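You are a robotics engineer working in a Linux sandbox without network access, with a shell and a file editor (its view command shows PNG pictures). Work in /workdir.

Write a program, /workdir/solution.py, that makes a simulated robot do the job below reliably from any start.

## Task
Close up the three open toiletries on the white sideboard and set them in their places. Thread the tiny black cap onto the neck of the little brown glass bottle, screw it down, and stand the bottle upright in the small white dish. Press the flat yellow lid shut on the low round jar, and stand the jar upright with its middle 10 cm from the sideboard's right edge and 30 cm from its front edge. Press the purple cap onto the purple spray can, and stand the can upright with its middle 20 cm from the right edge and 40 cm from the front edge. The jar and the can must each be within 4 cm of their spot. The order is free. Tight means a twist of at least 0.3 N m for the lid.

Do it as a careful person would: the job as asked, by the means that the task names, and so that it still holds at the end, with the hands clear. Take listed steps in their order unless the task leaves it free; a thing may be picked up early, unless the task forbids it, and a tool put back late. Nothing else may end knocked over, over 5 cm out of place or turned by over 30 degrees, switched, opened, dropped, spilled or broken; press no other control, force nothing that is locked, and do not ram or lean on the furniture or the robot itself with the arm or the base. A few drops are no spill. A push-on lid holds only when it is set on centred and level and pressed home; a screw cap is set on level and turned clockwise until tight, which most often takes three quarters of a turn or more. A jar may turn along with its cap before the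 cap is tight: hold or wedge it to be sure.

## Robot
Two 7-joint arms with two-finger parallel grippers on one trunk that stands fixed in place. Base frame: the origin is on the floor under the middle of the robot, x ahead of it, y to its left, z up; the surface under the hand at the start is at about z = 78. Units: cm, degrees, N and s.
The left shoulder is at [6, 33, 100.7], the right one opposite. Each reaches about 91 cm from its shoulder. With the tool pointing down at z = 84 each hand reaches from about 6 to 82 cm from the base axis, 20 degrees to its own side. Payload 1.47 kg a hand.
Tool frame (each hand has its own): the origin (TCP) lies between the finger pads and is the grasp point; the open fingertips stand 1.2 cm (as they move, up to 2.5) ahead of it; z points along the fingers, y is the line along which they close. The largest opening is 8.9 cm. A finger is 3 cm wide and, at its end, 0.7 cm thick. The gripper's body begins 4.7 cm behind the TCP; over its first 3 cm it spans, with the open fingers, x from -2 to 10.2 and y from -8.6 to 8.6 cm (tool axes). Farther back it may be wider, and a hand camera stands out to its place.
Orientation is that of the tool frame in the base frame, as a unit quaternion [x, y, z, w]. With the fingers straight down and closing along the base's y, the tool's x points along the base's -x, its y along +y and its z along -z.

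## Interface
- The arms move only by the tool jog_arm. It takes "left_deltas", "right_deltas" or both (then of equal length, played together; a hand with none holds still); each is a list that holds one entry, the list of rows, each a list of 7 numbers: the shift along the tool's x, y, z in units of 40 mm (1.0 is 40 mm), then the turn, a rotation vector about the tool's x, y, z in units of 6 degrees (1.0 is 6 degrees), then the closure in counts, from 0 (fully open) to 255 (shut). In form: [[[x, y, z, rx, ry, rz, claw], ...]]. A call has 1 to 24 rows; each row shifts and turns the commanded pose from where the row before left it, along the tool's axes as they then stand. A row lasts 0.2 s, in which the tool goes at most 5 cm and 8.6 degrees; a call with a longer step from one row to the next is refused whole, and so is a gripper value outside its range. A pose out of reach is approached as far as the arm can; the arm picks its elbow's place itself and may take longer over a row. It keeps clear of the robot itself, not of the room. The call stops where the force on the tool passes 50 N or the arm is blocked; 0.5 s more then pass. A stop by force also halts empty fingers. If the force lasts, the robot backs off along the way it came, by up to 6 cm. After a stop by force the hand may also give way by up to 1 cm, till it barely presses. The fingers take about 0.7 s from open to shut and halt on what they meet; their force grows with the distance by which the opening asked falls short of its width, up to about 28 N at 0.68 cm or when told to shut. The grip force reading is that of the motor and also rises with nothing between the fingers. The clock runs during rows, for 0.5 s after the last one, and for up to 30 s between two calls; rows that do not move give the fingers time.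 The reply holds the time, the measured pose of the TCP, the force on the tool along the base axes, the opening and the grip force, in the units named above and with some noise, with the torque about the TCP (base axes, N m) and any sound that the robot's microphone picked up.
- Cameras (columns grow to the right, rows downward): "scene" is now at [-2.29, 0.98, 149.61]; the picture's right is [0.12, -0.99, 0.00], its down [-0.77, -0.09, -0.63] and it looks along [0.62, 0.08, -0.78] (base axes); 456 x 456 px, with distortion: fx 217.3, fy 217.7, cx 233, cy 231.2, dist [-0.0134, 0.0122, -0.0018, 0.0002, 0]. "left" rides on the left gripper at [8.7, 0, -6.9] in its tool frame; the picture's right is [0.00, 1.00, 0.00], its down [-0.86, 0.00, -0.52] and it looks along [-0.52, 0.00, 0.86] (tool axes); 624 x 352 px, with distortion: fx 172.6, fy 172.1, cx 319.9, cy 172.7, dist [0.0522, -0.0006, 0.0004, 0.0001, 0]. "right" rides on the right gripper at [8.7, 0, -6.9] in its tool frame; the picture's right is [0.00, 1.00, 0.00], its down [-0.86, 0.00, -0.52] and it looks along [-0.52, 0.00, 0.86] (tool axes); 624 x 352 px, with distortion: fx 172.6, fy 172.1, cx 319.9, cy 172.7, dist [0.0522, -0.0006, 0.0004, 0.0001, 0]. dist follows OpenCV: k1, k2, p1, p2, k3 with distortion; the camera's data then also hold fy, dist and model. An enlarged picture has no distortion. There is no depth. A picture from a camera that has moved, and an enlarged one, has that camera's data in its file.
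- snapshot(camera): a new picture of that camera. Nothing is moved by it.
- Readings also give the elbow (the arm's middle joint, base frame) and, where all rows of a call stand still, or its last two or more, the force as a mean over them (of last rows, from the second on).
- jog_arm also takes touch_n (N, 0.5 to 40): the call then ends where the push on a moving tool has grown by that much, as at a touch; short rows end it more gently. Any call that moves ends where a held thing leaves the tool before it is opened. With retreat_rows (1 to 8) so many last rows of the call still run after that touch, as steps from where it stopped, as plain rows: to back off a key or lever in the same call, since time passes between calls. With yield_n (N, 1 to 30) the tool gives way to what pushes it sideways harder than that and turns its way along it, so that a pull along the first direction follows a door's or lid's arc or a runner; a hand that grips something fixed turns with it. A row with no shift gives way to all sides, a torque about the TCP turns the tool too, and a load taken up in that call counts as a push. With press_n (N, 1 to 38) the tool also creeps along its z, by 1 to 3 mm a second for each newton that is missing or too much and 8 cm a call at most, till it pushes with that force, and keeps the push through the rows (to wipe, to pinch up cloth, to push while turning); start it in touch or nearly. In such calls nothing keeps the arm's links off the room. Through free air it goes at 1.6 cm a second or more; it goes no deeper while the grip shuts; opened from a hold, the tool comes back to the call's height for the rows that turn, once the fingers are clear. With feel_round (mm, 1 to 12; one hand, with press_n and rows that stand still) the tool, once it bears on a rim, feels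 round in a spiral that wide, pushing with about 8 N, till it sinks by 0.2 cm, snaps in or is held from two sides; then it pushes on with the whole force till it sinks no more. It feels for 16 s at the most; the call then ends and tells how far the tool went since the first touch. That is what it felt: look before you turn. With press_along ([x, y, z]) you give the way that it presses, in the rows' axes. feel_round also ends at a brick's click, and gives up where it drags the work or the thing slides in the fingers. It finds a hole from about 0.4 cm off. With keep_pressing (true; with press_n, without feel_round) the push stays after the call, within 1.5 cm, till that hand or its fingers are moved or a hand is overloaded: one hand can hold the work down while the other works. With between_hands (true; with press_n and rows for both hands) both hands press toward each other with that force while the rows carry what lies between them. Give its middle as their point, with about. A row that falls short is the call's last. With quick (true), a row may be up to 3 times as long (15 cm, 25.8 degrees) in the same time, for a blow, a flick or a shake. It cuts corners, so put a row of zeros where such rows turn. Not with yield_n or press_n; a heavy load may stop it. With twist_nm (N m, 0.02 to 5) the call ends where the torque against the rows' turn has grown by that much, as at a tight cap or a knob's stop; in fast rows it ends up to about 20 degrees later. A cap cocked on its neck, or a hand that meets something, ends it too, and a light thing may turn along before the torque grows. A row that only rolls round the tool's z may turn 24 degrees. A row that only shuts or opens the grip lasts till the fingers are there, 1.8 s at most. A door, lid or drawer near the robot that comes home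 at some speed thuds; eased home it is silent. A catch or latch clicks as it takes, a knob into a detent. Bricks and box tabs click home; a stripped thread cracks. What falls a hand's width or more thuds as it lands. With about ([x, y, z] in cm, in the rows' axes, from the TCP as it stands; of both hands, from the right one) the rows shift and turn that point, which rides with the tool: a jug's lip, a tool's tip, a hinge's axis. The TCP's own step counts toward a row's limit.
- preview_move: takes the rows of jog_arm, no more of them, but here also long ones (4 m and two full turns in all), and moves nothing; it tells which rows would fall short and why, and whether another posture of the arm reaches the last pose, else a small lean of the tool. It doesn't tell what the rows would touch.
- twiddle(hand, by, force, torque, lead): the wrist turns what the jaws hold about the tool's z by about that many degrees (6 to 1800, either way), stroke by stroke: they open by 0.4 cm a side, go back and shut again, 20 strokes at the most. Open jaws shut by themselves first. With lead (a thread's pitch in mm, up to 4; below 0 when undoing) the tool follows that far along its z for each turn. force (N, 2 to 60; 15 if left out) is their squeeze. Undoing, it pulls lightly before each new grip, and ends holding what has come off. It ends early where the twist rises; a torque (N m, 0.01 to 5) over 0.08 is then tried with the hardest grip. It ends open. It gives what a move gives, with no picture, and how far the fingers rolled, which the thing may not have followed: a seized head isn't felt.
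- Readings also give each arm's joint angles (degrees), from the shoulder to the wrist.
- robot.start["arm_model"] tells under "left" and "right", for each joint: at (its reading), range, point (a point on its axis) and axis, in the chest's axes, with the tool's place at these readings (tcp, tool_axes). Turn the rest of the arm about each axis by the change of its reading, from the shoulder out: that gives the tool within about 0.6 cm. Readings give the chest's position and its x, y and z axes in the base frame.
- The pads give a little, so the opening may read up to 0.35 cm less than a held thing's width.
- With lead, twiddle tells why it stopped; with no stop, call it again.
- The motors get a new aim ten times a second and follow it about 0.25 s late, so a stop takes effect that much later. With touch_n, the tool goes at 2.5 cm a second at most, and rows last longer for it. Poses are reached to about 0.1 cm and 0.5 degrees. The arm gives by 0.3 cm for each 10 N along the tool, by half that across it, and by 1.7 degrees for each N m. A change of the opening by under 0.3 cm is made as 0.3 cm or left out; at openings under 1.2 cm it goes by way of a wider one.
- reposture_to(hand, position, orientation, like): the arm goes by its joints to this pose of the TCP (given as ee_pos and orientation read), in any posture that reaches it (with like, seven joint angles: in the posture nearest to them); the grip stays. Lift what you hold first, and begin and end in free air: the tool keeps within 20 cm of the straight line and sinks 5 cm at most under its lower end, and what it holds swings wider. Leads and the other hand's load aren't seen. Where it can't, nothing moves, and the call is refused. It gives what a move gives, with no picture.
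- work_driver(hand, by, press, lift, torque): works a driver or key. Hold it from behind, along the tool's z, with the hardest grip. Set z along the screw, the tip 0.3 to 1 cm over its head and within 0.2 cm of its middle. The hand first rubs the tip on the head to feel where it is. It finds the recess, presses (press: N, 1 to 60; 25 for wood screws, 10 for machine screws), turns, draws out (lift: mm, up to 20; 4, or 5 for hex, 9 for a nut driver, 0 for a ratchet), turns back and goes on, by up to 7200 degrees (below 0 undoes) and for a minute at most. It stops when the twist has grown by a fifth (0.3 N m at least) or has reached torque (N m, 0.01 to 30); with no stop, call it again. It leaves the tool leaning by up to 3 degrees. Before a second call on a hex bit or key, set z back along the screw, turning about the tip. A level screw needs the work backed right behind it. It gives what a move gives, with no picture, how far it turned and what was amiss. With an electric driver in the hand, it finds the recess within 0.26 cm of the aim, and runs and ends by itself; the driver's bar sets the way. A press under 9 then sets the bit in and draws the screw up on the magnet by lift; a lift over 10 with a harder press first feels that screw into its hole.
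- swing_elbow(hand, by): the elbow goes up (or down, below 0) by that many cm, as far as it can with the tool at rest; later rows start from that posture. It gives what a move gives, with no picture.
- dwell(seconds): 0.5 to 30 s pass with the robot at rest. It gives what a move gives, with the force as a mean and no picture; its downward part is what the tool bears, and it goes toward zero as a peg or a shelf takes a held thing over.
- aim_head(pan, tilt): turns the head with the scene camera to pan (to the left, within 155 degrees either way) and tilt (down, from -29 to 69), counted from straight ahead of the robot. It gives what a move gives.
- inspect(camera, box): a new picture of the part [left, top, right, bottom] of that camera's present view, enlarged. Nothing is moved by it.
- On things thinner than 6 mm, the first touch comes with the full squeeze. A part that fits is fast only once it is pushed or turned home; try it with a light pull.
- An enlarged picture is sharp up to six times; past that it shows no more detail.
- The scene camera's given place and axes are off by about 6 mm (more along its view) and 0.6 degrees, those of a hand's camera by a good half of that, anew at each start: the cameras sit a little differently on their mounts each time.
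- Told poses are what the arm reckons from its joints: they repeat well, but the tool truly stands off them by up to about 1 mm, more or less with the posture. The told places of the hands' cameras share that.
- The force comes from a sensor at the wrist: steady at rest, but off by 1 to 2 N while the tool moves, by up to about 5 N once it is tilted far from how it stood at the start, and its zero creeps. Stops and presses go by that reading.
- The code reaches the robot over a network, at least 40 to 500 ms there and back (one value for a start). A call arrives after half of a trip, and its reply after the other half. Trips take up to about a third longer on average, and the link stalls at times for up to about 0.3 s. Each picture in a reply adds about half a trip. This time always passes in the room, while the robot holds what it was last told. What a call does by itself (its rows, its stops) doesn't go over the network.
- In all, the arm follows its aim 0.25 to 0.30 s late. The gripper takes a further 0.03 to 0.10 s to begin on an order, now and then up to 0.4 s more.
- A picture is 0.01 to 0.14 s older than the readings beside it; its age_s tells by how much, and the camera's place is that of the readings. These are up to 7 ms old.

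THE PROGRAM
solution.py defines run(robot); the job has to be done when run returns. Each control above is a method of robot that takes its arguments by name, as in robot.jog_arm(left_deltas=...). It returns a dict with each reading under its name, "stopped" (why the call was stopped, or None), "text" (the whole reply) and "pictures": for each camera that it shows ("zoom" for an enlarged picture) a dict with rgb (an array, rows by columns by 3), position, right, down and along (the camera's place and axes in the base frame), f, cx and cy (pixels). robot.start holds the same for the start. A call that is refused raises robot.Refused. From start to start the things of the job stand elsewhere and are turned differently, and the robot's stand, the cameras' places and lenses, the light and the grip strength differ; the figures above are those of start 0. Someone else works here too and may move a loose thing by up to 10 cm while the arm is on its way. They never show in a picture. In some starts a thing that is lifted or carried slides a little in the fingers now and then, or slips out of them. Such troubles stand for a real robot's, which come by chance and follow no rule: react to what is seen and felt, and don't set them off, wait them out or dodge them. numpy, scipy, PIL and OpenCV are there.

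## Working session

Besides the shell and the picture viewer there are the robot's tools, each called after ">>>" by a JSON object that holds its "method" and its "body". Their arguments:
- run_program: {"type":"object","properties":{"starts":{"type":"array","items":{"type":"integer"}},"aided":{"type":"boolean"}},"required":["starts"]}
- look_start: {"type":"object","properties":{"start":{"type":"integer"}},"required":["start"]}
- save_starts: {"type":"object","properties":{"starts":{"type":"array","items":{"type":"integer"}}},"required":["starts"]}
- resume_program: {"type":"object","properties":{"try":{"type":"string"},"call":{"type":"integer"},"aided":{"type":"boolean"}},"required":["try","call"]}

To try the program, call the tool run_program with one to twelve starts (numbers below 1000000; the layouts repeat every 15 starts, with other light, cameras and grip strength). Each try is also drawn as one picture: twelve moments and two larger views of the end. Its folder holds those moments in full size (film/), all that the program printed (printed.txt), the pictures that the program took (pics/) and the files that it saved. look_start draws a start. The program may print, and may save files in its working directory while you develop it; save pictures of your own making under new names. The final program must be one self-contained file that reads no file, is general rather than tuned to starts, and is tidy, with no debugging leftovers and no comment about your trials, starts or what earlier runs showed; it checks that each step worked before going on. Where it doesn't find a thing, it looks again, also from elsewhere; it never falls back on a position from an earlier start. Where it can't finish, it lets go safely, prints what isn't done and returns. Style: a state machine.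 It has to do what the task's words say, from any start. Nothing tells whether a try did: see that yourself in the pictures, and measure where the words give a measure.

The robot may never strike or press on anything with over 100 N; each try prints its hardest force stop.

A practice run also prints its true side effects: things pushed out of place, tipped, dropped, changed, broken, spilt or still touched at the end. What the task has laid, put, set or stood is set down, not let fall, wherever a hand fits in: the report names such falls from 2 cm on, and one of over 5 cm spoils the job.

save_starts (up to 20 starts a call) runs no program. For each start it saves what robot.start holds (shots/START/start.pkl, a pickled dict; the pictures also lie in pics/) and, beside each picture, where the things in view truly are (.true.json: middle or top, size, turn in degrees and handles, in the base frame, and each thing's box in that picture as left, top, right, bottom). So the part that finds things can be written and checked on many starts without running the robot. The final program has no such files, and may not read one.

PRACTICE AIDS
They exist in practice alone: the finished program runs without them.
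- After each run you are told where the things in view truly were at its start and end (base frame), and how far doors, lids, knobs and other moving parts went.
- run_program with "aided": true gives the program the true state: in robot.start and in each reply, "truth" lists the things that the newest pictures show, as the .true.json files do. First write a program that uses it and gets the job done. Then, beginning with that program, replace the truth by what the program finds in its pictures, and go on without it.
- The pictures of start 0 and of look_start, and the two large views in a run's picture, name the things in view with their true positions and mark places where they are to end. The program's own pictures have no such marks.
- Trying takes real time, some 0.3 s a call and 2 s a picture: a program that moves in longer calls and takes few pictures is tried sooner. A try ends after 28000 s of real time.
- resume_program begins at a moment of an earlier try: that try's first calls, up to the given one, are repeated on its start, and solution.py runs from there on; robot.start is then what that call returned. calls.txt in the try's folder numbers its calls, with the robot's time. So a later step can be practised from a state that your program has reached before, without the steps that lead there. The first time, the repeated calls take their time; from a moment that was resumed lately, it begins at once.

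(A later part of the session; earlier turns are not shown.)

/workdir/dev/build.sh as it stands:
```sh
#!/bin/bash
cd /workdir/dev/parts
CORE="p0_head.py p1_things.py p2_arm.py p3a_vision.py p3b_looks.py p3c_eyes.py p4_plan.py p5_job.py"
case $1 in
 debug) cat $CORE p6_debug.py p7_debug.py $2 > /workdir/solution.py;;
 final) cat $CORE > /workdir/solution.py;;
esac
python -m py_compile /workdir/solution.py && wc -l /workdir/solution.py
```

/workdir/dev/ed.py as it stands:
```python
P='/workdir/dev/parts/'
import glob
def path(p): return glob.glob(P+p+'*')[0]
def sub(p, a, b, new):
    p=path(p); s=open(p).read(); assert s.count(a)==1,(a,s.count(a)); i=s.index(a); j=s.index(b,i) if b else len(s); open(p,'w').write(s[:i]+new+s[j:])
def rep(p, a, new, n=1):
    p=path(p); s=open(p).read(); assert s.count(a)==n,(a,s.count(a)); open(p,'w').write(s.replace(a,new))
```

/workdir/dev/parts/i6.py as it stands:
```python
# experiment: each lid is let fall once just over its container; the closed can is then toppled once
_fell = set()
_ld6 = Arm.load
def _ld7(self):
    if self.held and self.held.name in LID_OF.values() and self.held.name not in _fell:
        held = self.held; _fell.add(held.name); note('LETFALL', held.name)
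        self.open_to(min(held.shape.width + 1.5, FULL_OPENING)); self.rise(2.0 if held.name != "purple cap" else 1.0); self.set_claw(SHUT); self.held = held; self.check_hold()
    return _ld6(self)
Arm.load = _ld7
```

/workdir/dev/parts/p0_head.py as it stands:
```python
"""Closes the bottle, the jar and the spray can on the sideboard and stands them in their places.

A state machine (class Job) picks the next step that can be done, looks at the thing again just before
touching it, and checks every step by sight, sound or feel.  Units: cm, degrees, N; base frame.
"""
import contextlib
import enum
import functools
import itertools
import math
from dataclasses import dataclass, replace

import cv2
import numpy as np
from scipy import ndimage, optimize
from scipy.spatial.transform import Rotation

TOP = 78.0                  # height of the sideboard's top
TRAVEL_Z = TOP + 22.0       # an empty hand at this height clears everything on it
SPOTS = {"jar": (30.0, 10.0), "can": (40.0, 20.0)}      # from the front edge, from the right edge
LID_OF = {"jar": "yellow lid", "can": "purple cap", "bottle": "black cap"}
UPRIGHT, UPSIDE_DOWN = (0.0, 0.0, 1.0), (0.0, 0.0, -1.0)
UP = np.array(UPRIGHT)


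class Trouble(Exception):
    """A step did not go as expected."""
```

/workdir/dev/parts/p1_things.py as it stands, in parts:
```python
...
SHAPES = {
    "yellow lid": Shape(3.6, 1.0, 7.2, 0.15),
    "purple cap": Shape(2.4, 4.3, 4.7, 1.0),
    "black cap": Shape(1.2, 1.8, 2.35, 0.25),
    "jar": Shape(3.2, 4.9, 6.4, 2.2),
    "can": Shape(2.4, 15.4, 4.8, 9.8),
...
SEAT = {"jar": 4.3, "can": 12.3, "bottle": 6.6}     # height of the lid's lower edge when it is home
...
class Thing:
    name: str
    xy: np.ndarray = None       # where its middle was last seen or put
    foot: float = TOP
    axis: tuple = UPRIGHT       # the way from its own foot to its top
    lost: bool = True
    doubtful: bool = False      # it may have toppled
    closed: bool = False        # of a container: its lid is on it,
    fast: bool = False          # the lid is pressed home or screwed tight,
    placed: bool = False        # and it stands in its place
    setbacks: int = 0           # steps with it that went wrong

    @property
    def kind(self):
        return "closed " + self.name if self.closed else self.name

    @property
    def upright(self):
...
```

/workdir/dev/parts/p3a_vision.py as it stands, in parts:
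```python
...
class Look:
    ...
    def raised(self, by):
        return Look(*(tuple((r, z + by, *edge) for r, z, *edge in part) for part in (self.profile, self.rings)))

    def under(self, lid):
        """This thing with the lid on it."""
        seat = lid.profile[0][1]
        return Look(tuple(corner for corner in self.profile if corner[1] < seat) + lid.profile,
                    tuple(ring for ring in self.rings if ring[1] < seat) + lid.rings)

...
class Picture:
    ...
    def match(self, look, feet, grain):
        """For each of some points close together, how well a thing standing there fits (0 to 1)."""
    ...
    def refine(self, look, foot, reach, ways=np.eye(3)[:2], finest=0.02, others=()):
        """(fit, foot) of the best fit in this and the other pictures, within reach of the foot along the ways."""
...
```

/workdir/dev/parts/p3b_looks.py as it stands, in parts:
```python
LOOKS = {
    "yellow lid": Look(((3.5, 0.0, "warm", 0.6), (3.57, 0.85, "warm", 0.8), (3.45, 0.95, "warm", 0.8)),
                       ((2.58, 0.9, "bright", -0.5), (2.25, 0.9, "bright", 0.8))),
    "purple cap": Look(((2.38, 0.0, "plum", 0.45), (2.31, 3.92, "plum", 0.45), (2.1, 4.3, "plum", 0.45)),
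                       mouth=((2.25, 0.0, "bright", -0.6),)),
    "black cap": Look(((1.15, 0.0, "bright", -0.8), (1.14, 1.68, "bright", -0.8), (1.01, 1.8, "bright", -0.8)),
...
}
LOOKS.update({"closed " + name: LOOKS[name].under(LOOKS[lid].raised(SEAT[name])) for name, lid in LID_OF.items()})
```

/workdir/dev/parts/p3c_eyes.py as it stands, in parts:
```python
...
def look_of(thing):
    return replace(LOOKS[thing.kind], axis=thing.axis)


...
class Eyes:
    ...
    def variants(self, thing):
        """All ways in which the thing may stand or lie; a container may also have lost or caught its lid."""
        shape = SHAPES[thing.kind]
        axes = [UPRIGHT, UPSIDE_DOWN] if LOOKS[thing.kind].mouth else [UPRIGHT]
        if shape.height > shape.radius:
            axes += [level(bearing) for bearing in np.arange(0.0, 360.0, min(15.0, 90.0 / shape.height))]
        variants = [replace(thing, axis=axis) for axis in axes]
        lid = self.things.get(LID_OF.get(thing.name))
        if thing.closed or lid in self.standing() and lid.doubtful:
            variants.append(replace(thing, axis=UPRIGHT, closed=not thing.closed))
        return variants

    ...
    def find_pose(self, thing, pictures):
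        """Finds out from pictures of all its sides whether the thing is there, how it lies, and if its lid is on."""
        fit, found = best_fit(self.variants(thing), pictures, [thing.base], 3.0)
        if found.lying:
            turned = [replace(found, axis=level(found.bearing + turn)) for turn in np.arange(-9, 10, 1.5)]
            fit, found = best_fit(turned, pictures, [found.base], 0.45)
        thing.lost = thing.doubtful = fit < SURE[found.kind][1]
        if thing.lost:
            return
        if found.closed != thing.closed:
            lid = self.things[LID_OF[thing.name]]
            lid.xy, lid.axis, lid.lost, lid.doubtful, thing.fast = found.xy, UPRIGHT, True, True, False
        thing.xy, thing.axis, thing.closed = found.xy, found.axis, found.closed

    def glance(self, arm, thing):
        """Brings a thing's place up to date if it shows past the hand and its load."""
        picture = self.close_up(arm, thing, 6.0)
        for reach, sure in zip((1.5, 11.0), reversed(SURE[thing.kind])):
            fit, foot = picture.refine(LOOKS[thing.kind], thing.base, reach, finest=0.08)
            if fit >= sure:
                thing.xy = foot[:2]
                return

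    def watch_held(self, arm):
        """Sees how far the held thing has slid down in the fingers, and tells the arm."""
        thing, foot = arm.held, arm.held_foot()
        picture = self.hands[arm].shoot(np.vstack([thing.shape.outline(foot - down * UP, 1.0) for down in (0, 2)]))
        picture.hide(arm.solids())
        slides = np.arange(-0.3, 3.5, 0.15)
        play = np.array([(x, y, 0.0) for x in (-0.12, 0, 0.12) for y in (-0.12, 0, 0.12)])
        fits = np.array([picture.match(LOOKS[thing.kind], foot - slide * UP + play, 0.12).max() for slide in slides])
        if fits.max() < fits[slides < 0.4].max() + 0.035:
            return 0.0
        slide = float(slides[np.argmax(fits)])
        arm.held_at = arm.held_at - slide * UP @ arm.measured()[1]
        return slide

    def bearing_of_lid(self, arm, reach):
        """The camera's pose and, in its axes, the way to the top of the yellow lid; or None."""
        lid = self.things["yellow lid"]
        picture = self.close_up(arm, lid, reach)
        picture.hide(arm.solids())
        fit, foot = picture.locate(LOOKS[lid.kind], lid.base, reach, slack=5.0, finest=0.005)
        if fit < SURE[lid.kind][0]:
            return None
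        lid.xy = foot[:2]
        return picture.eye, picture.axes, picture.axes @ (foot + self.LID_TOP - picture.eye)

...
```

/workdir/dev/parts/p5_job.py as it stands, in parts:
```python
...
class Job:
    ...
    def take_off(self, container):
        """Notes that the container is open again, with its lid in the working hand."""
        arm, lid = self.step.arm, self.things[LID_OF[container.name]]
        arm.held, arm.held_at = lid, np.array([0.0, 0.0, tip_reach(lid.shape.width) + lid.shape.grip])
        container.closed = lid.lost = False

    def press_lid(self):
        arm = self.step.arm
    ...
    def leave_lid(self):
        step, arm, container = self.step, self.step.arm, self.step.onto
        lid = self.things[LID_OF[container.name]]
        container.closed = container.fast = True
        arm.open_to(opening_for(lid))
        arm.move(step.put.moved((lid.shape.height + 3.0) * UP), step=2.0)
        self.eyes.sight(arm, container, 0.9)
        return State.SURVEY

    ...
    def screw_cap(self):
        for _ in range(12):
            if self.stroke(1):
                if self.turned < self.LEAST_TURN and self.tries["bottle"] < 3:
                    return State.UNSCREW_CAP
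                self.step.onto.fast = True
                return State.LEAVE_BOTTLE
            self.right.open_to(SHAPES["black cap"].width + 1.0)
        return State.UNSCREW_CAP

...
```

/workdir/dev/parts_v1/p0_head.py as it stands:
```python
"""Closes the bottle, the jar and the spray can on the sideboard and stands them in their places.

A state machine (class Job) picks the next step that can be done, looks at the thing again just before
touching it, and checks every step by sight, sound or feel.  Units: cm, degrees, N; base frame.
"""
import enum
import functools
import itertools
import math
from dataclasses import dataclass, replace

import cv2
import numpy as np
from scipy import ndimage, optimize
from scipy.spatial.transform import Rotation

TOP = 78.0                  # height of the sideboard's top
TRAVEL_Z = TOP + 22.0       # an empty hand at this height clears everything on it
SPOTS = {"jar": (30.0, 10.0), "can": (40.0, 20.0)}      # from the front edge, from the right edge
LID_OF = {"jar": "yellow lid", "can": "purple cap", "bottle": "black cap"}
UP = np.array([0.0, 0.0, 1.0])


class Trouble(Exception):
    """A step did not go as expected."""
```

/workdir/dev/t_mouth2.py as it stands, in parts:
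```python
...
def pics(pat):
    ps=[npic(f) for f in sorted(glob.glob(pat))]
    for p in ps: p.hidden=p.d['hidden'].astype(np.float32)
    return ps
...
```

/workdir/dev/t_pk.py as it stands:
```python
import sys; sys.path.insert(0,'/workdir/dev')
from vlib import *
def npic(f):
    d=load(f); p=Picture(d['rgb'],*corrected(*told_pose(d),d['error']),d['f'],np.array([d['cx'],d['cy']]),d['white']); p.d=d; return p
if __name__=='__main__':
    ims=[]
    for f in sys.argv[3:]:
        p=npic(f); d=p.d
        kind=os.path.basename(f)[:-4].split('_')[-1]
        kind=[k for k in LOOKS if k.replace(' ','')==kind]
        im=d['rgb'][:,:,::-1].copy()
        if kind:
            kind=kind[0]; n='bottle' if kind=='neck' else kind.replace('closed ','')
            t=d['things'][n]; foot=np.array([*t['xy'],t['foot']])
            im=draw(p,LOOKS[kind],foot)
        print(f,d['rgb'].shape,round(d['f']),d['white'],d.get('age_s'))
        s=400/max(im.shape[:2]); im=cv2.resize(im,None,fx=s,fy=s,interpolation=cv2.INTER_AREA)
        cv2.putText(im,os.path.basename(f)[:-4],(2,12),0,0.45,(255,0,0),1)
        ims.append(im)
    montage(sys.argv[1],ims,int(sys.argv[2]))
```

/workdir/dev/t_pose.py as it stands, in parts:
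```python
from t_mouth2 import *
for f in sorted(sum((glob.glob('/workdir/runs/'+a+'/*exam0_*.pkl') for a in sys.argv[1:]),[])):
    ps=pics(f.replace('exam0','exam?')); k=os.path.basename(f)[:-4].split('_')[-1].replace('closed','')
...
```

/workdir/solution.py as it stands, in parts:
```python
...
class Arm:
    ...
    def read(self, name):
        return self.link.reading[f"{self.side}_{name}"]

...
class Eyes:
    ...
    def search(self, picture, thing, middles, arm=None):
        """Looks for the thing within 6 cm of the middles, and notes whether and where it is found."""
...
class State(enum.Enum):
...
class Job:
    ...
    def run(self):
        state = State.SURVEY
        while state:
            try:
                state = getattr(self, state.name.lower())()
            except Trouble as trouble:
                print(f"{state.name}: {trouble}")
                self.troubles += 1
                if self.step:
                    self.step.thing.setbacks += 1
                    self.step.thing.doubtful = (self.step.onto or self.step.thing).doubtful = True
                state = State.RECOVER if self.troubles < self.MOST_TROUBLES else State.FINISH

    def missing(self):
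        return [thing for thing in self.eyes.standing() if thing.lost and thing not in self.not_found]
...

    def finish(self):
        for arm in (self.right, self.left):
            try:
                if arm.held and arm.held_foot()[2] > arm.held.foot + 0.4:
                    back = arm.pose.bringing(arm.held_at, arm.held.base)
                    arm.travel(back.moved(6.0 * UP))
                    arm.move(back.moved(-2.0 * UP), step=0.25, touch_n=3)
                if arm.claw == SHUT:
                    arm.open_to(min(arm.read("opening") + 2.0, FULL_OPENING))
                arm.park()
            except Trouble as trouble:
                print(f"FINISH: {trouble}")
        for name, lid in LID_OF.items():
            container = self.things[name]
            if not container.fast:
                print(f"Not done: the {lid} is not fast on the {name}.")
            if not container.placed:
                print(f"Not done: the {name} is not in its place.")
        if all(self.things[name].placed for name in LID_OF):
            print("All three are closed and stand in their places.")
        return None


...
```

View /workdir/runs/038_start5/film.png

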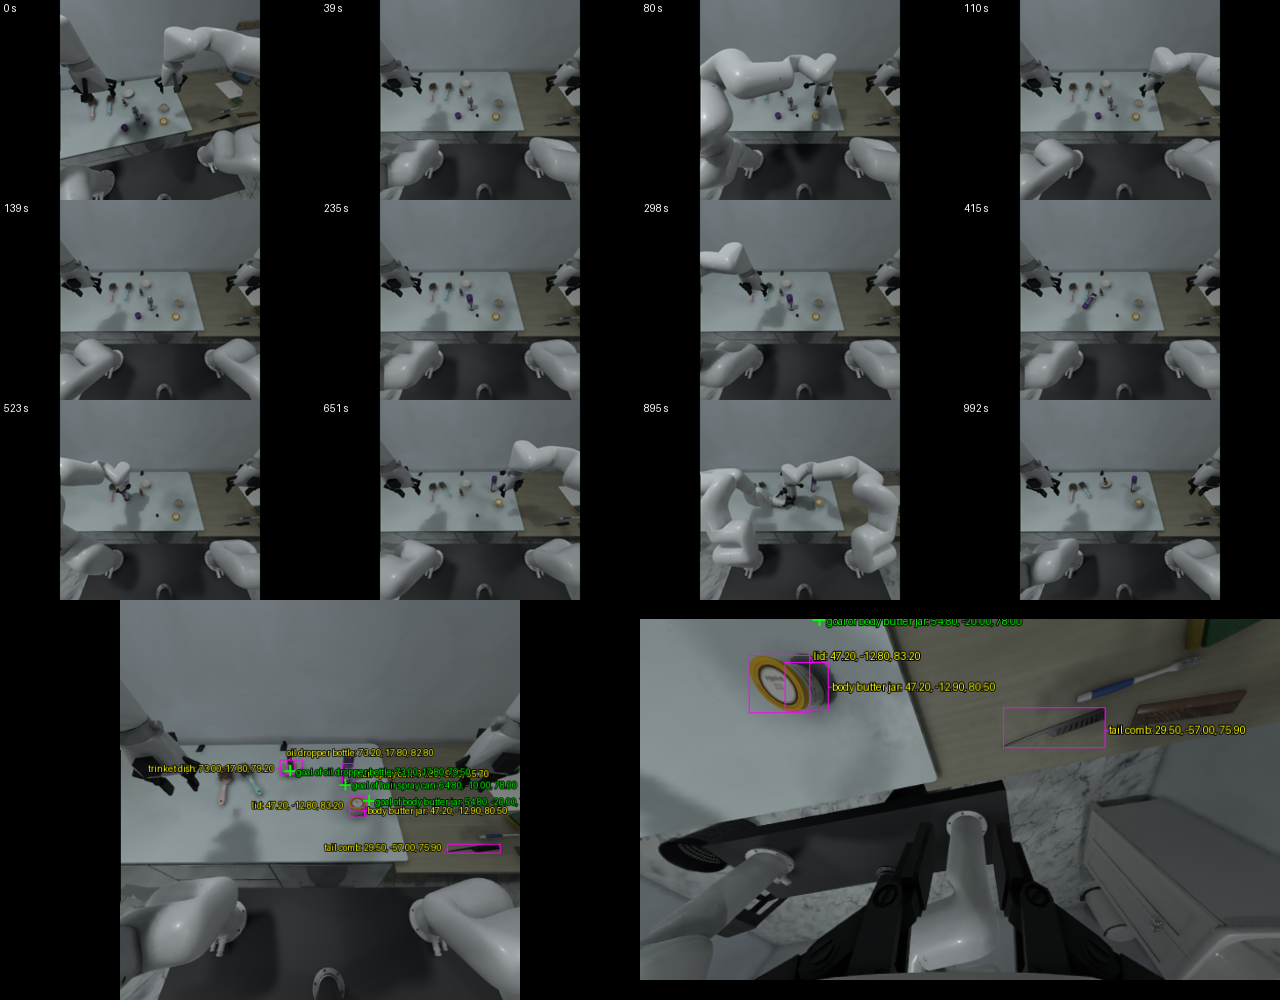

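```bash
cd /workdir/dev && cat > t_loose.py <<'E'
from t_mouth2 import *
for f in sorted(sum((glob.glob('/workdir/runs/'+a+'/*exam0_*.pkl') for a in sys.argv[1:]),[])):
    k=os.path.basename(f)[:-4].split('_')[-1].replace('closed','')
    if k not in LID_OF: continue
    ps=pics(f.replace('exam0','exam?')); t=ps[0].d['truth'][k]; lid=ps[0].d['truth'][LID_OF[k]]
    if t['tilt']>20: continue
    c=np.array([*t['centre'][:2],TOP]); out=['open %.2f'%ps[0].refine(LOOKS[k],c,1.2,finest=0.15,others=ps[1:])[0]]
    for lift in (0,0.2,0.4,0.6,0.9):
        L=LOOKS[k].under(LOOKS[LID_OF[k]].raised(SEAT[k]+lift))
        out.append('%.1f:%.2f'%(lift,ps[0].refine(L,c,1.2,finest=0.15,others=ps[1:])[0]))
    print(f[14:].replace('exam0_','').ljust(34),'lid',np.round(np.subtract(lid['centre'],c)-[0,0,SEAT[k]+SHAPES[LID_OF[k]].height/2],1),lid['tilt'],*out)
E
python t_loose.py '038*' '034_start5' '037_start3'
```

```text
034_start5/064_can.pkl             lid [ -7.9   9.9 -12.4] 0 open 0.42 0.0:0.34 0.2:0.34 0.4:0.34 0.6:0.33 0.9:0.33
034_start5/074_bottle.pkl          lid [-22.6 -15.3  -6.6] 0 open 0.53 0.0:0.37 0.2:0.36 0.4:0.36 0.6:0.36 0.9:0.37
034_start5/086_jar.pkl             lid [-11.2   2.9  -4.3] 0 open 0.61 0.0:0.16 0.2:0.16 0.4:0.17 0.6:0.17 0.9:0.18
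034_start5/168_closedcan.pkl       lid [ 0.  0. -0.] 0 open 0.33 0.0:0.51 0.2:0.46 0.4:0.42 0.6:0.41 0.9:0.41
034_start5/238_closedjar.pkl       lid [ 0.  0. -0.] 0 open 0.47 0.0:0.62 0.2:0.54 0.4:0.35 0.6:0.30 0.9:0.31
034_start5/317_closedcan.pkl       lid [ 0.  0. -0.] 0 open 0.33 0.0:0.49 0.2:0.46 0.4:0.41 0.6:0.39 0.9:0.38
034_start5/439_closedbottle.pkl    lid [0. 0. 0.] 0 open 0.31 0.0:0.52 0.2:0.47 0.4:0.41 0.6:0.39 0.9:0.39
034_start5/500_closedbottle.pkl    lid [0. 0. 0.] 0 open 0.33 0.0:0.53 0.2:0.48 0.4:0.42 0.6:0.40 0.9:0.40
037_start3/199_can.pkl             lid [ -3.9 -14.3 -12.4] 180 open 0.40 0.0:0.33 0.2:0.34 0.4:0.34 0.6:0.34 0.9:0.33
037_start3/212_bottle.pkl          lid [-12.6  -8.1  -6.6] 180 open 0.56 0.0:0.42 0.2:0.41 0.4:0.41 0.6:0.41 0.9:0.41
037_start3/224_jar.pkl             lid [-11.5   2.6  -4.3] 0 open 0.61 0.0:0.16 0.2:0.15 0.4:0.16 0.6:0.16 0.9:0.15
037_start3/375_closedcan.pkl       lid [ 0.  0. -0.] 0 open 0.33 0.0:0.47 0.2:0.46 0.4:0.42 0.6:0.40 0.9:0.40
037_start3/447_closedjar.pkl       lid [ 0.  0. -0.] 0 open 0.47 0.0:0.58 0.2:0.43 0.4:0.33 0.6:0.28 0.9:0.28
038_start3/096_can.pkl             lid [0. 0. 0.] 0 open 0.32 0.0:0.46 0.2:0.47 0.4:0.44 0.6:0.41 0.9:0.40
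038_start3/173_closedcan.pkl       lid [ 0.  0. -0.] 0 open 0.32 0.0:0.49 0.2:0.46 0.4:0.42 0.6:0.41 0.9:0.41
038_start3/232_jar.pkl             lid [0.  0.  0.1] 0 open 0.44 0.0:0.50 0.2:0.56 0.4:0.37 0.6:0.31 0.9:0.28
038_start3/345_bottle.pkl          lid [0.  0.  0.2] 0 open 0.33 0.0:0.50 0.2:0.53 0.4:0.54 0.6:0.48 0.9:0.43
038_start5/129_can.pkl             lid [0. 0. 0.] 0 open 0.33 0.0:0.51 0.2:0.51 0.4:0.44 0.6:0.42 0.9:0.41
038_start5/204_closedcan.pkl       lid [ 0.  0. -0.] 0 open 0.31 0.0:0.51 0.2:0.45 0.4:0.40 0.6:0.38 0.9:0.37
038_start5/260_jar.pkl             lid [0.  0.1 0.4] 4 open 0.40 0.0:0.32 0.2:0.45 0.4:0.52 0.6:0.42 0.9:0.32
038_start5/378_bottle.pkl          lid [0.  0.  0.2] 0 open 0.31 0.0:0.47 0.2:0.50 0.4:0.51 0.6:0.45 0.9:0.41
```

```bash
cd /workdir/dev && cat > e18.py <<'E'
from ed import *
rep('p1','''    closed: bool = False        # of a container: its lid is on it,
''','''    closed: bool = False        # of a container: its lid is on it,
    ajar: float = 0.0           # this far above its seat,
''')
rep('p3b','''LOOKS.update({"closed " + name: LOOKS[name].under(LOOKS[lid].raised(SEAT[name])) for name, lid in LID_OF.items()})
''','')
rep('p3c','''    return replace(LOOKS[thing.kind], axis=thing.axis)
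''','''    look = LOOKS[thing.name]
    if thing.closed:
        look = look.under(LOOKS[LID_OF[thing.name]].raised(SEAT[thing.name] + thing.ajar))
    return replace(look, axis=thing.axis)
''')
rep('p3c','if LOOKS[thing.kind].mouth else','if LOOKS[thing.name].mouth else')
rep('p3c','''            variants.append(replace(thing, axis=UPRIGHT, closed=not thing.closed))
''','''            variants += [replace(thing, axis=UPRIGHT, closed=closed, ajar=ajar)
                         for closed, ajar in ((False, 0.0), (True, 0.0), (True, 0.3))]
''')
rep('p3c','thing.xy, thing.axis, thing.closed = found.xy, found.axis, found.closed','thing.xy, thing.axis, thing.closed, thing.ajar = found.xy, found.axis, found.closed, found.ajar')
rep('p3c','picture.refine(LOOKS[thing.kind], thing.base','picture.refine(look_of(thing), thing.base')
rep('p3c','picture.match(LOOKS[thing.kind], foot','picture.match(look_of(thing), foot')
rep('p3c','LOOKS[lid.kind]','look_of(lid)',2)
rep('p5','''        container.closed = lid.lost = False
''','''        container.closed = lid.lost = False
        container.ajar = self.turned = 0.0
''')
rep('p5','''        container.closed = container.fast = True
''','''        container.closed, container.fast, container.ajar = True, True, 0.0
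''')
rep('p5','''                self.step.onto.fast = True
''','''                self.step.onto.fast, self.step.onto.ajar = True, 0.0
''')
E
python e18.py && grep -n "LOOKS\[" parts/p[3-5]*; cat parts/i6.py > parts/i8.py; ./build.sh debug i6.py
```

```text
parts/p3c_eyes.py:9:    look = LOOKS[thing.name]
parts/p3c_eyes.py:11:        look = look.under(LOOKS[LID_OF[thing.name]].raised(SEAT[thing.name] + thing.ajar))
parts/p3c_eyes.py:90:        axes = [UPRIGHT, UPSIDE_DOWN] if LOOKS[thing.name].mouth else [UPRIGHT]
parts/p3c_eyes.py:166:        look = LOOKS[part] if part else look_of(thing)
1717 /workdir/solution.py
```

>>> {"method": "run_program", "body": {"starts": [5,9,12], "aided": true}}

```text
start 5: the program ran to its end; ended at 797 s after 389 calls; force stops 0; side effects: none; picture: runs/039_start5/film.png
truly, at the start (base frame, cm): oil dropper bottle middle [59.6, 20.3, 82.0], turned 152.0 degrees; trinket dish middle [73.0, 17.8, 79.2], turned 7.0 degrees; body butter jar middle [47.2, -12.9, 80.5], turned -19.0 degrees; white sideboard top top [58.0, 45.0, 78.0], turned -90.0 degrees; hair spray can middle [43.9, 10.1, 85.7], turned 106.0 degrees; lid middle [36.0, -10.0, 78.5], turned -90.0 degrees; lid middle [36.0, 20.0, 80.1], turned -90.0 degrees; lid middle [37.0, 5.0, 78.9], turned -90.0 degrees
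truly, at the end (base frame, cm): oil dropper bottle middle [73.2, 17.9, 82.8], turned 153.0 degrees; trinket dish middle [73.0, 17.8, 79.2], turned 7.0 degrees; body butter jar middle [54.7, -19.7, 80.5], turned -30.0 degrees; white sideboard top top [58.0, 45.0, 78.0], turned -90.0 degrees; hair spray can middle [64.5, -9.6, 85.7], turned 79.0 degrees; lid middle [54.7, -19.7, 82.8], turned -111.0 degrees; tail comb middle [29.5, -57.0, 75.9], turned -82.0 degrees
truly, parts that move: sideboard right door turns from 0 (shut) to 88 (open) degrees: 0 at the start, 0 to 0 on the way, 0 at the end; sideboard top drawer slides from 0 (shut) to 400 (open) mm: 0 at the start, 0 to 0 on the way, 0 at the end
SET_LID_ON: the purple cap left the fingers
SET_LID_ON: the yellow lid left the fingers
SET_LID_ON: the black cap left the fingers
All three are closed and stand in their places.

start 9: the program ran to its end; ended at 772 s after 388 calls; force stops 0; side effects: none; picture: runs/039_start9/film.png
truly, at the start (base frame, cm): oil dropper bottle middle [62.6, -11.6, 82.0], turned 81.0 degrees; trinket dish middle [75.8, 14.8, 79.2], turned -86.0 degrees; body butter jar middle [51.4, -12.6, 80.5], turned -97.0 degrees; white sideboard top top [63.0, 45.0, 78.0], turned -90.0 degrees; hair spray can middle [47.9, 4.4, 85.7], turned -146.0 degrees; lid middle [41.0, 20.0, 80.1], turned -90.0 degrees; lid middle [42.0, 5.0, 78.9], turned -90.0 degrees; lid middle [41.0, -10.0, 78.5], turned -90.0 degrees
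truly, at the end (base frame, cm): oil dropper bottle middle [75.9, 14.9, 82.8], turned 90.0 degrees; trinket dish middle [75.8, 14.8, 79.2], turned -86.0 degrees; body butter jar middle [59.8, -19.9, 80.5], turned -89.0 degrees; white sideboard top top [63.0, 45.0, 78.0], turned -90.0 degrees; hair spray can middle [69.5, -10.1, 85.7], turned -168.0 degrees; tail comb middle [34.5, -57.0, 75.9], turned -82.0 degrees; lid middle [59.8, -19.9, 82.8], turned -76.0 degrees
truly, parts that move: sideboard right door turns from 0 (shut) to 88 (open) degrees: 0 at the start, 0 to 0 on the way, 0 at the end; sideboard top drawer slides from 0 (shut) to 400 (open) mm: 0 at the start, 0 to 0 on the way, 0 at the end
SET_LID_ON: the purple cap left the fingers
SET_LID_ON: the yellow lid left the fingers
SET_LID_ON: the black cap left the fingers
All three are closed and stand in their places.

start 12: the program ran to its end; ended at 721 s after 388 calls; force stops 0; side effects: none; picture: runs/039_start12/film.png
truly, at the start (base frame, cm): oil dropper bottle middle [29.7, 1.4, 82.0], turned -19.0 degrees; trinket dish middle [84.3, 20.9, 79.2], turned -145.0 degrees; body butter jar middle [47.5, -12.6, 80.5], turned -135.0 degrees; white sideboard top top [58.0, 45.0, 78.0], turned -90.0 degrees; hair spray can middle [39.3, -1.2, 85.7], turned 42.0 degrees; lid middle [36.0, -10.0, 78.5], turned -90.0 degrees; lid middle [37.0, 5.0, 78.9], turned -90.0 degrees; lid middle [36.0, 20.0, 80.1], turned -90.0 degrees
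truly, at the end (base frame, cm): oil dropper bottle middle [84.6, 20.7, 82.8], turned -9.0 degrees; trinket dish middle [84.3, 20.9, 79.2], turned -145.0 degrees; body butter jar middle [54.4, -20.3, 80.5], turned -145.0 degrees; white sideboard top top [58.0, 45.0, 78.0], turned -90.0 degrees; hair spray can middle [64.3, -10.0, 85.7], turned 20.0 degrees; lid middle [54.4, -20.3, 82.8], turned -114.0 degrees; tail comb middle [29.5, -57.0, 75.9], turned -82.0 degrees
truly, parts that move: sideboard top drawer slides from 0 (shut) to 400 (open) mm: 0 at the start, 0 to 0 on the way, 0 at the end; sideboard right door turns from 0 (shut) to 88 (open) degrees: 0 at the start, 0 to 0 on the way, 0 at the end
SET_LID_ON: the purple cap left the fingers
SET_LID_ON: the yellow lid left the fingers
SET_LID_ON: the black cap left the fingers
All three are closed and stand in their places.
```

```bash
cd /workdir/dev && cat > e19.py <<'E'
from ed import *
rep('p5','''        while state:
''','''        while state is not State.FINISH:
''')
rep('p5','''            except Trouble as trouble:
                print(f"{state.name}: {trouble}")
''','''            except Exception as trouble:        # whatever went wrong, the hands must come clear safely
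                print(f"{state.name}: {trouble}")
''')
rep('p5','''                state = State.RECOVER if self.troubles < self.MOST_TROUBLES else State.FINISH
''','''                state = State.RECOVER if self.troubles < self.MOST_TROUBLES else State.FINISH
        self.finish()
''')
rep('p5','''stand in their places.")
        return None
''','''stand in their places.")
''')
rep('p5','''    def finish(self):
''','''    def finish(self):
        """Puts back what a hand still holds, draws the hands away and tells how far the job got."""
''')
E
python e19.py && cat > lint.py <<'E'
import ast,re,collections
s=open('/workdir/solution.py').read(); t=ast.parse(s); L=s.split('\n')
print('long',[i+1 for i,l in enumerate(L) if len(l)>120],'trail',[i+1 for i,l in enumerate(L) if l!=l.rstrip()])
words=collections.Counter(re.findall(r'\w+',s))
defs=set()
for n in ast.walk(t):
    if isinstance(n,(ast.FunctionDef,ast.ClassDef)): defs.add(n.name)
    if isinstance(n,ast.Name) and isinstance(n.ctx,ast.Store): defs.add(n.id)
    if isinstance(n,ast.Attribute) and isinstance(n.ctx,ast.Store): defs.add(n.attr)
    if isinstance(n,ast.alias): defs.add(n.asname or n.name)
print('once',[d for d in defs if words[d]==1 and words[d.upper()]==0])
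for f in ast.walk(t):
    if isinstance(f,ast.FunctionDef):
        st={n.id for n in ast.walk(f) if isinstance(n,ast.Name) and isinstance(n.ctx,ast.Store)}|{a.arg for a in f.args.args}
        ld={n.id for n in ast.walk(f) if isinstance(n,ast.Name) and isinstance(n.ctx,ast.Load)}
        if st-ld-{'_','self'}: print('unused in',f.name,st-ld-{'_','self'})
for n in t.body:
    if isinstance(n,(ast.FunctionDef,ast.ClassDef)):
        i=min([n.lineno]+[d.lineno for d in n.decorator_list])-1
        if L[i-1] or (L[i-2] and not L[i-2].startswith('# ---')): print('blank before',i+1)
        e=n.end_lineno
        if e+1<len(L) and (L[e] or L[e+1]): print('blank after',e)
print('triple',[i for i in range(len(L)-2) if not(L[i] or L[i+1] or L[i+2])])
print([l for l in L if re.search(r'truth|open\(|pickle|start \d|debug',l)])
E
./build.sh final && python lint.py; grep -n "^# ---" -B2 ../solution.py | head -40
```

```text
1609 /workdir/solution.py
long [] trail []
once ['ndimage']
blank after 419
triple [1177]
[]
28-
29-
30:# ---------------------------------------------------------------------------------------------- things
--
137-
138-
139:# ------------------------------------------------------------------------------------------------ arms
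--
419-            self.link.call("swing_elbow", hand=self.side, by=20.0)
420-
421:# ---------------------------------------------------------------------------------------------- vision
--
854-
855-
856:# -------------------------------------------------------------------------------------------- planning
--
1179-
1180-
1181:# ------------------------------------------------------------------------------------------------- job
```

```bash
cd /workdir/dev && sed -i 's/^from scipy import ndimage, optimize/from scipy import optimize/' parts/p0_head.py && echo >> parts/p2_arm.py && sed -i '1d' parts/p5_job.py && ./build.sh final && python lint.py && cp -r parts parts_v2 && cp ../solution.py sol_v2.py
```

```text
1609 /workdir/solution.py
long [] trail []
once []
triple []
[]
```

>>> {"method": "run_program", "body": {"starts": [1005,2011,3002,4018,5009,6025]}}

```text
start 1005: the program ran to its end; ended at 524 s after 291 calls; force stops 0; side effects: none; picture: runs/040_start1005/film.png
truly, at the start (base frame, cm): oil dropper bottle middle [59.1, 6.8, 82.0], turned 58.0 degrees; trinket dish middle [89.4, 16.0, 79.2], turned -151.0 degrees; body butter jar middle [59.4, -11.3, 80.5], turned 25.0 degrees; white sideboard top top [68.0, 45.0, 78.0], turned -90.0 degrees; hair spray can middle [46.3, 27.9, 85.7], turned 94.0 degrees; lid middle [46.0, 20.0, 80.1], turned -90.0 degrees; lid middle [46.0, -10.0, 78.5], turned -90.0 degrees; lid middle [47.0, 5.0, 78.9], turned -90.0 degrees
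truly, at the end (base frame, cm): oil dropper bottle middle [89.6, 16.1, 82.8], turned 64.0 degrees; trinket dish middle [89.4, 16.0, 79.2], turned -151.0 degrees; body butter jar middle [64.5, -20.1, 80.5], turned 15.0 degrees; white sideboard top top [68.0, 45.0, 78.0], turned -90.0 degrees; hair spray can middle [74.5, -10.0, 85.7], turned 59.0 degrees; tail comb middle [39.5, -57.0, 75.9], turned -82.0 degrees
truly, parts that move: sideboard right door turns from 0 (shut) to 88 (open) degrees: 0 at the start, 0 to 0 on the way, 0 at the end; sideboard top drawer slides from 0 (shut) to 400 (open) mm: 0 at the start, 0 to 0 on the way, 0 at the end
All three are closed and stand in their places.

start 2011: the program ran to its end; ended at 609 s after 289 calls; force stops 0; side effects: none; picture: runs/040_start2011/film.png
truly, at the start (base frame, cm): oil dropper bottle middle [73.1, -14.4, 82.0], turned -65.0 degrees; trinket dish middle [77.6, 1.2, 79.2], turned -102.0 degrees; body butter jar middle [65.3, -13.2, 80.5], turned 26.0 degrees; white sideboard top top [73.0, 40.0, 78.0], turned -90.0 degrees; hair spray can middle [46.4, 23.3, 85.7], turned -162.0 degrees; lid middle [51.0, 15.0, 80.1], turned -90.0 degrees; tail comb middle [44.5, -62.0, 75.9], turned -82.0 degrees; lid middle [52.0, 0.0, 78.9], turned -90.0 degrees; toothbrush middle [50.5, -76.0, 76.5], turned -86.0 degrees; comb middle [43.0, -87.0, 75.9], turned -96.0 degrees
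truly, at the end (base frame, cm): oil dropper bottle middle [77.8, 1.1, 82.8], turned -8.0 degrees; trinket dish middle [77.6, 1.2, 79.2], turned -102.0 degrees; body butter jar middle [69.8, -25.1, 80.5], turned 15.0 degrees; white sideboard top top [73.0, 40.0, 78.0], turned -90.0 degrees; hair spray can middle [79.5, -15.4, 85.7], turned 158.0 degrees
truly, parts that move: sideboard right door turns from 0 (shut) to 88 (open) degrees: 0 at the start, 0 to 0 on the way, 0 at the end; sideboard top drawer slides from 0 (shut) to 400 (open) mm: 0 at the start, 0 to 0 on the way, 0 at the end
All three are closed and stand in their places.

start 3002: the program ran to its end; ended at 497 s after 281 calls; force stops 0; side effects: none; picture: runs/040_start3002/film.png
truly, at the start (base frame, cm): oil dropper bottle middle [47.6, 14.9, 82.0], turned 150.0 degrees; trinket dish middle [71.7, 17.1, 79.2], turned -165.0 degrees; body butter jar middle [54.8, -6.7, 80.5], turned -125.0 degrees; white sideboard top top [63.0, 45.0, 78.0], turned -90.0 degrees; hair spray can middle [56.4, 22.6, 85.7], turned 94.0 degrees; lid middle [41.0, 20.0, 80.1], turned -90.0 degrees; lid middle [41.0, -10.0, 78.5], turned -90.0 degrees; lid middle [42.0, 5.0, 78.9], turned -90.0 degrees; hairbrush middle [67.4, 34.0, 79.6], turned 1.0 degrees; hair clump middle [74.6, 34.2, 81.4]
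truly, at the end (base frame, cm): oil dropper bottle middle [72.0, 16.9, 82.8], turned 152.0 degrees; trinket dish middle [71.7, 17.1, 79.2], turned -165.0 degrees; body butter jar middle [59.2, -20.6, 80.5], turned -140.0 degrees; white sideboard top top [63.0, 45.0, 78.0], turned -90.0 degrees; hair spray can middle [69.3, -10.7, 85.7], turned 65.0 degrees; tail comb middle [34.5, -57.0, 75.9], turned -82.0 degrees; lid middle [59.2, -20.6, 82.8], turned -110.0 degrees
truly, parts that move: sideboard right door turns from 0 (shut) to 88 (open) degrees: 0 at the start, 0 to 0 on the way, 0 at the end; sideboard top drawer slides from 0 (shut) to 400 (open) mm: 0 at the start, 0 to 0 on the way, 0 at the end
All three are closed and stand in their places.

start 4018: the program ran to its end; ended at 535 s after 316 calls; force stops 0; side effects: none; picture: runs/040_start4018/film.png
truly, at the start (base frame, cm): oil dropper bottle middle [59.0, -2.7, 82.0], turned -79.0 degrees; trinket dish middle [74.7, 8.9, 79.2], turned 140.0 degrees; body butter jar middle [56.0, -13.3, 80.5], turned -47.0 degrees; white sideboard top top [63.0, 40.0, 78.0], turned -90.0 degrees; hair spray can middle [62.5, 21.6, 85.7], turned 88.0 degrees; lid middle [41.0, -15.0, 78.5], turned -90.0 degrees; lid middle [41.0, 15.0, 80.1], turned -90.0 degrees; lid middle [42.0, 0.0, 78.9], turned -90.0 degrees
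truly, at the end (base frame, cm): oil dropper bottle middle [74.7, 8.8, 82.8], turned -61.0 degrees; trinket dish middle [74.7, 8.9, 79.2], turned 140.0 degrees; body butter jar middle [59.7, -24.9, 80.5], turned -60.0 degrees; white sideboard top top [63.0, 40.0, 78.0], turned -90.0 degrees; hair spray can middle [69.8, -14.7, 85.7], turned 60.0 degrees; lid middle [59.7, -24.9, 82.8], turned -112.0 degrees; tail comb middle [34.5, -62.0, 75.9], turned -82.0 degrees
truly, parts that move: sideboard right door turns from 0 (shut) to 88 (open) degrees: 0 at the start, 0 to 0 on the way, 0 at the end; sideboard top drawer slides from 0 (shut) to 400 (open) mm: 0 at the start, 0 to 0 on the way, 0 at the end
SCREW_CAP: the black cap is not between the fingers
All three are closed and stand in their places.

start 5009: the program ran to its end; ended at 524 s after 269 calls; force stops 0; side effects: none; picture: runs/040_start5009/film.png
truly, at the start (base frame, cm): oil dropper bottle middle [66.9, -5.6, 82.0], turned -27.0 degrees; trinket dish middle [79.0, 21.6, 79.2], turned -59.0 degrees; body butter jar middle [56.9, -12.0, 80.5], turned -13.0 degrees; white sideboard top top [68.0, 45.0, 78.0], turned -90.0 degrees; hair spray can middle [66.8, 11.0, 85.7], turned -148.0 degrees; lid middle [46.0, 20.0, 80.1], turned -90.0 degrees; lid middle [46.0, -10.0, 78.5], turned -90.0 degrees; lid middle [47.0, 5.0, 78.9], turned -90.0 degrees
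truly, at the end (base frame, cm): oil dropper bottle middle [79.1, 21.6, 82.8], turned 8.0 degrees; trinket dish middle [79.0, 21.6, 79.2], turned -59.0 degrees; body butter jar middle [64.6, -20.1, 80.5], turned 7.0 degrees; white sideboard top top [68.0, 45.0, 78.0], turned -90.0 degrees; hair spray can middle [74.5, -10.2, 85.7], turned -166.0 degrees; tail comb middle [39.5, -57.0, 75.9], turned -82.0 degrees
truly, parts that move: sideboard right door turns from 0 (shut) to 88 (open) degrees: 0 at the start, 0 to 0 on the way, 0 at the end; sideboard top drawer slides from 0 (shut) to 400 (open) mm: 0 at the start, 0 to 0 on the way, 0 at the end
All three are closed and stand in their places.

start 6025: the program ran to its end; ended at 449 s after 269 calls; force stops 0; side effects: none; picture: runs/040_start6025/film.png
truly, at the start (base frame, cm): oil dropper bottle middle [52.8, -11.6, 82.0], turned -91.0 degrees; trinket dish middle [80.9, -14.1, 79.2], turned 164.0 degrees; body butter jar middle [48.4, -22.4, 80.5], turned -103.0 degrees; white sideboard top top [58.0, 35.0, 78.0], turned -90.0 degrees; hair spray can middle [41.4, 24.4, 85.7], turned 50.0 degrees; lid middle [36.0, 10.0, 80.1], turned -90.0 degrees; lid middle [37.0, -5.0, 78.9], turned -90.0 degrees; lid middle [36.0, -20.0, 78.5], turned -90.0 degrees; hairbrush middle [62.4, 24.0, 79.6], turned 1.0 degrees; hair clump middle [69.6, 24.2, 81.4]
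truly, at the end (base frame, cm): oil dropper bottle middle [80.8, -14.0, 82.8], turned -101.0 degrees; trinket dish middle [80.9, -14.1, 79.2], turned 164.0 degrees; body butter jar middle [54.6, -30.2, 80.5], turned -114.0 degrees; white sideboard top top [58.0, 35.0, 78.0], turned -90.0 degrees; hair spray can middle [64.4, -20.2, 85.7], turned 4.0 degrees; lid middle [54.6, -30.2, 82.8], turned -95.0 degrees; lid middle [64.4, -20.2, 92.4], turned -113.0 degrees; hairbrush middle [61.3, 38.6, 79.6], turned 9.0 degrees
truly, parts that move: sideboard right door turns from 0 (shut) to 88 (open) degrees: 0 at the start, 0 to 0 on the way, 0 at the end; sideboard top drawer slides from 0 (shut) to 400 (open) mm: 0 at the start, 0 to 0 on the way, 0 at the end
All three are closed and stand in their places.
```

```bash
cd /workdir && ls runs/040_start4018 runs/040_start4018/film; ls runs/040_start4018/pics | wc -l; awk '{printf "%s:%s:%s ", $1,$2,substr($4,1,3)}' runs/040_start4018/calls.txt | fold -w 220 | tail -12; ls runs/040_start4018/pics | grep png | tr '\n' ' ' | fold -w 220 | tail -5
```

```text
runs/040_start4018:
calls.txt
film
film.png
pics
printed.txt
solution.py

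runs/040_start4018/film:
00_0s.png
01_35s.png
02_60s.png
03_80s.png
04_105s.png
05_145s.png
06_187s.png
07_236s.png
08_292s.png
09_352s.png
10_436s.png
11_535s.png
174
s 138:255.3:jog 139:255.4:ins 140:256.9:jog 141:260.6:jog 142:260.7:ins 143:262.8:jog 144:262.9:ins 145:263.9:jog 146:264.7:jog 147:267.7:jog 148:269.4:jog 149:270.8:jog 150:270.9:ins 151:273.3:jog 152:273.3:ins 153:276.
9:jog 154:277.9:jog 155:278.9:jog 156:278.9:ins 157:282.1:jog 158:282.2:ins 159:284.5:jog 160:288.9:jog 161:289.0:ins 162:290.5:jog 163:290.5:ins 164:292.3:jog 165:293.1:jog 166:297.1:jog 167:298.3:jog 168:299.7:jog 169:
299.8:ins 170:300.9:jog 171:301.0:ins 172:304.8:jog 173:306.0:jog 174:307.3:jog 175:307.4:ins 176:311.5:jog 177:311.6:ins 178:313.1:jog 179:317.5:jog 180:317.5:ins 181:319.8:jog 182:319.8:ins 183:320.7:jog 184:321.5:jog 
185:324.1:jog 186:325.3:jog 187:327.5:jog 188:327.6:ins 189:332.7:jog 190:332.7:ins 191:333.8:jog 192:333.9:ins 193:334.8:jog 194:334.8:ins 195:335.9:jog 196:339.3:rep 197:340.5:jog 198:340.5:ins 199:342.4:jog 200:342.5:
ins 201:343.5:jog 202:344.3:jog 203:348.1:jog 204:349.3:jog 205:351.7:jog 206:351.8:ins 207:352.7:jog 208:353.7:jog 209:354.6:jog 210:356.2:jog 211:360.0:jog 212:360.8:jog 213:361.6:jog 214:363.6:jog 215:364.7:jog 216:36
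6.7:jog 217:367.7:jog 218:368.5:jog 219:371.9:jog 220:372.9:jog 221:374.9:jog 222:375.9:jog 223:376.7:jog 224:380.1:jog 225:381.1:jog 226:383.1:jog 227:384.3:jog 228:385.1:jog 229:388.5:jog 230:389.5:jog 231:391.4:jog 23
2:392.4:jog 233:393.2:jog 234:396.6:jog 235:397.6:jog 236:399.7:jog 237:400.7:jog 238:401.7:jog 239:402.7:jog 240:404.1:jog 241:406.1:jog 242:411.3:jog 243:412.6:rep 244:413.6:jog 245:415.0:jog 246:420.6:jog 247:422.2:jo
g 248:423.7:rep 249:423.7:ins 250:425.2:jog 251:430.6:jog 252:432.6:jog 253:432.7:ins 254:436.5:jog 255:436.6:ins 256:440.2:jog 257:440.2:ins 258:443.9:jog 259:443.9:ins 260:447.2:jog 261:450.3:rep 262:451.5:jog 263:451.
5:ins 264:453.3:jog 265:453.4:ins 266:454.4:jog 267:455.2:jog 268:458.9:jog 269:460.1:jog 270:461.3:jog 271:462.7:jog 272:463.7:jog 273:465.3:jog 274:466.1:jog 275:469.1:jog 276:470.5:jog 277:471.7:jog 278:472.5:jog 279:
474.1:jog 280:475.1:jog 281:476.3:jog 282:477.5:jog 283:481.9:jog 284:486.1:rep 285:486.9:jog 286:487.9:jog 287:489.3:jog 288:494.7:jog 289:496.4:jog 290:498.0:rep 291:498.0:ins 292:499.3:jog 293:503.9:jog 294:503.9:ins 
295:506.1:jog 296:506.1:ins 297:507.2:jog 298:508.7:jog 299:513.1:jog 300:514.3:jog 301:515.5:jog 302:515.5:ins 303:518.0:jog 304:518.1:ins 305:518.2:ins 306:520.5:jog 307:520.5:ins 308:520.8:ins 309:521.6:jog 310:526.6:
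jog 311:527.6:jog 312:529.0:jog 313:529.0:ins 314:533.5:jog 315:534.6:rep 316:534.7:ins png 059_zoom.png 061_zoom.png 065_zoom.png 069_zoom.png 071_zoom.png 075_zoom.png 078_zoom.png 079_zoom.png 084_zoom.png 086_zoom.png 093_zoom.png 095_zoom.png 098_zoom.png 099_zoom.png 100_zoom.png 111_zoom.png 114_zoom
.png 117_zoom.png 119_zoom.png 126_zoom.png 129_zoom.png 133_zoom.png 135_zoom.png 139_zoom.png 141_zoom.png 147_zoom.png 150_zoom.png 152_zoom.png 153_zoom.png 154_zoom.png 164_zoom.png 166_zoom.png 169_zoom.png 172_zoo
m.png 178_zoom.png 180_zoom.png 185_zoom.png 187_zoom.png 190_zoom.png 192_zoom.png 199_zoom.png 201_zoom.png 205_zoom.png 208_zoom.png 211_zoom.png 213_zoom.png 219_zoom.png 222_zoom.png 224_zoom.png 226_zoom.png 230_zo
om.png 232_zoom.png 239_zoom.png 285_zoom.png 289_zoom.png 292_zoom.png 294_zoom.png 296_zoom.png 300_zoom.png 302_zoom.png 330_zoom.png 333_zoom.png 335_zoom.png 342_zoom.png 344_zoom.png 345_zoom.png 347_zoom.png 348_z
oom.png 353_zoom.png 356_zoom.png 
```

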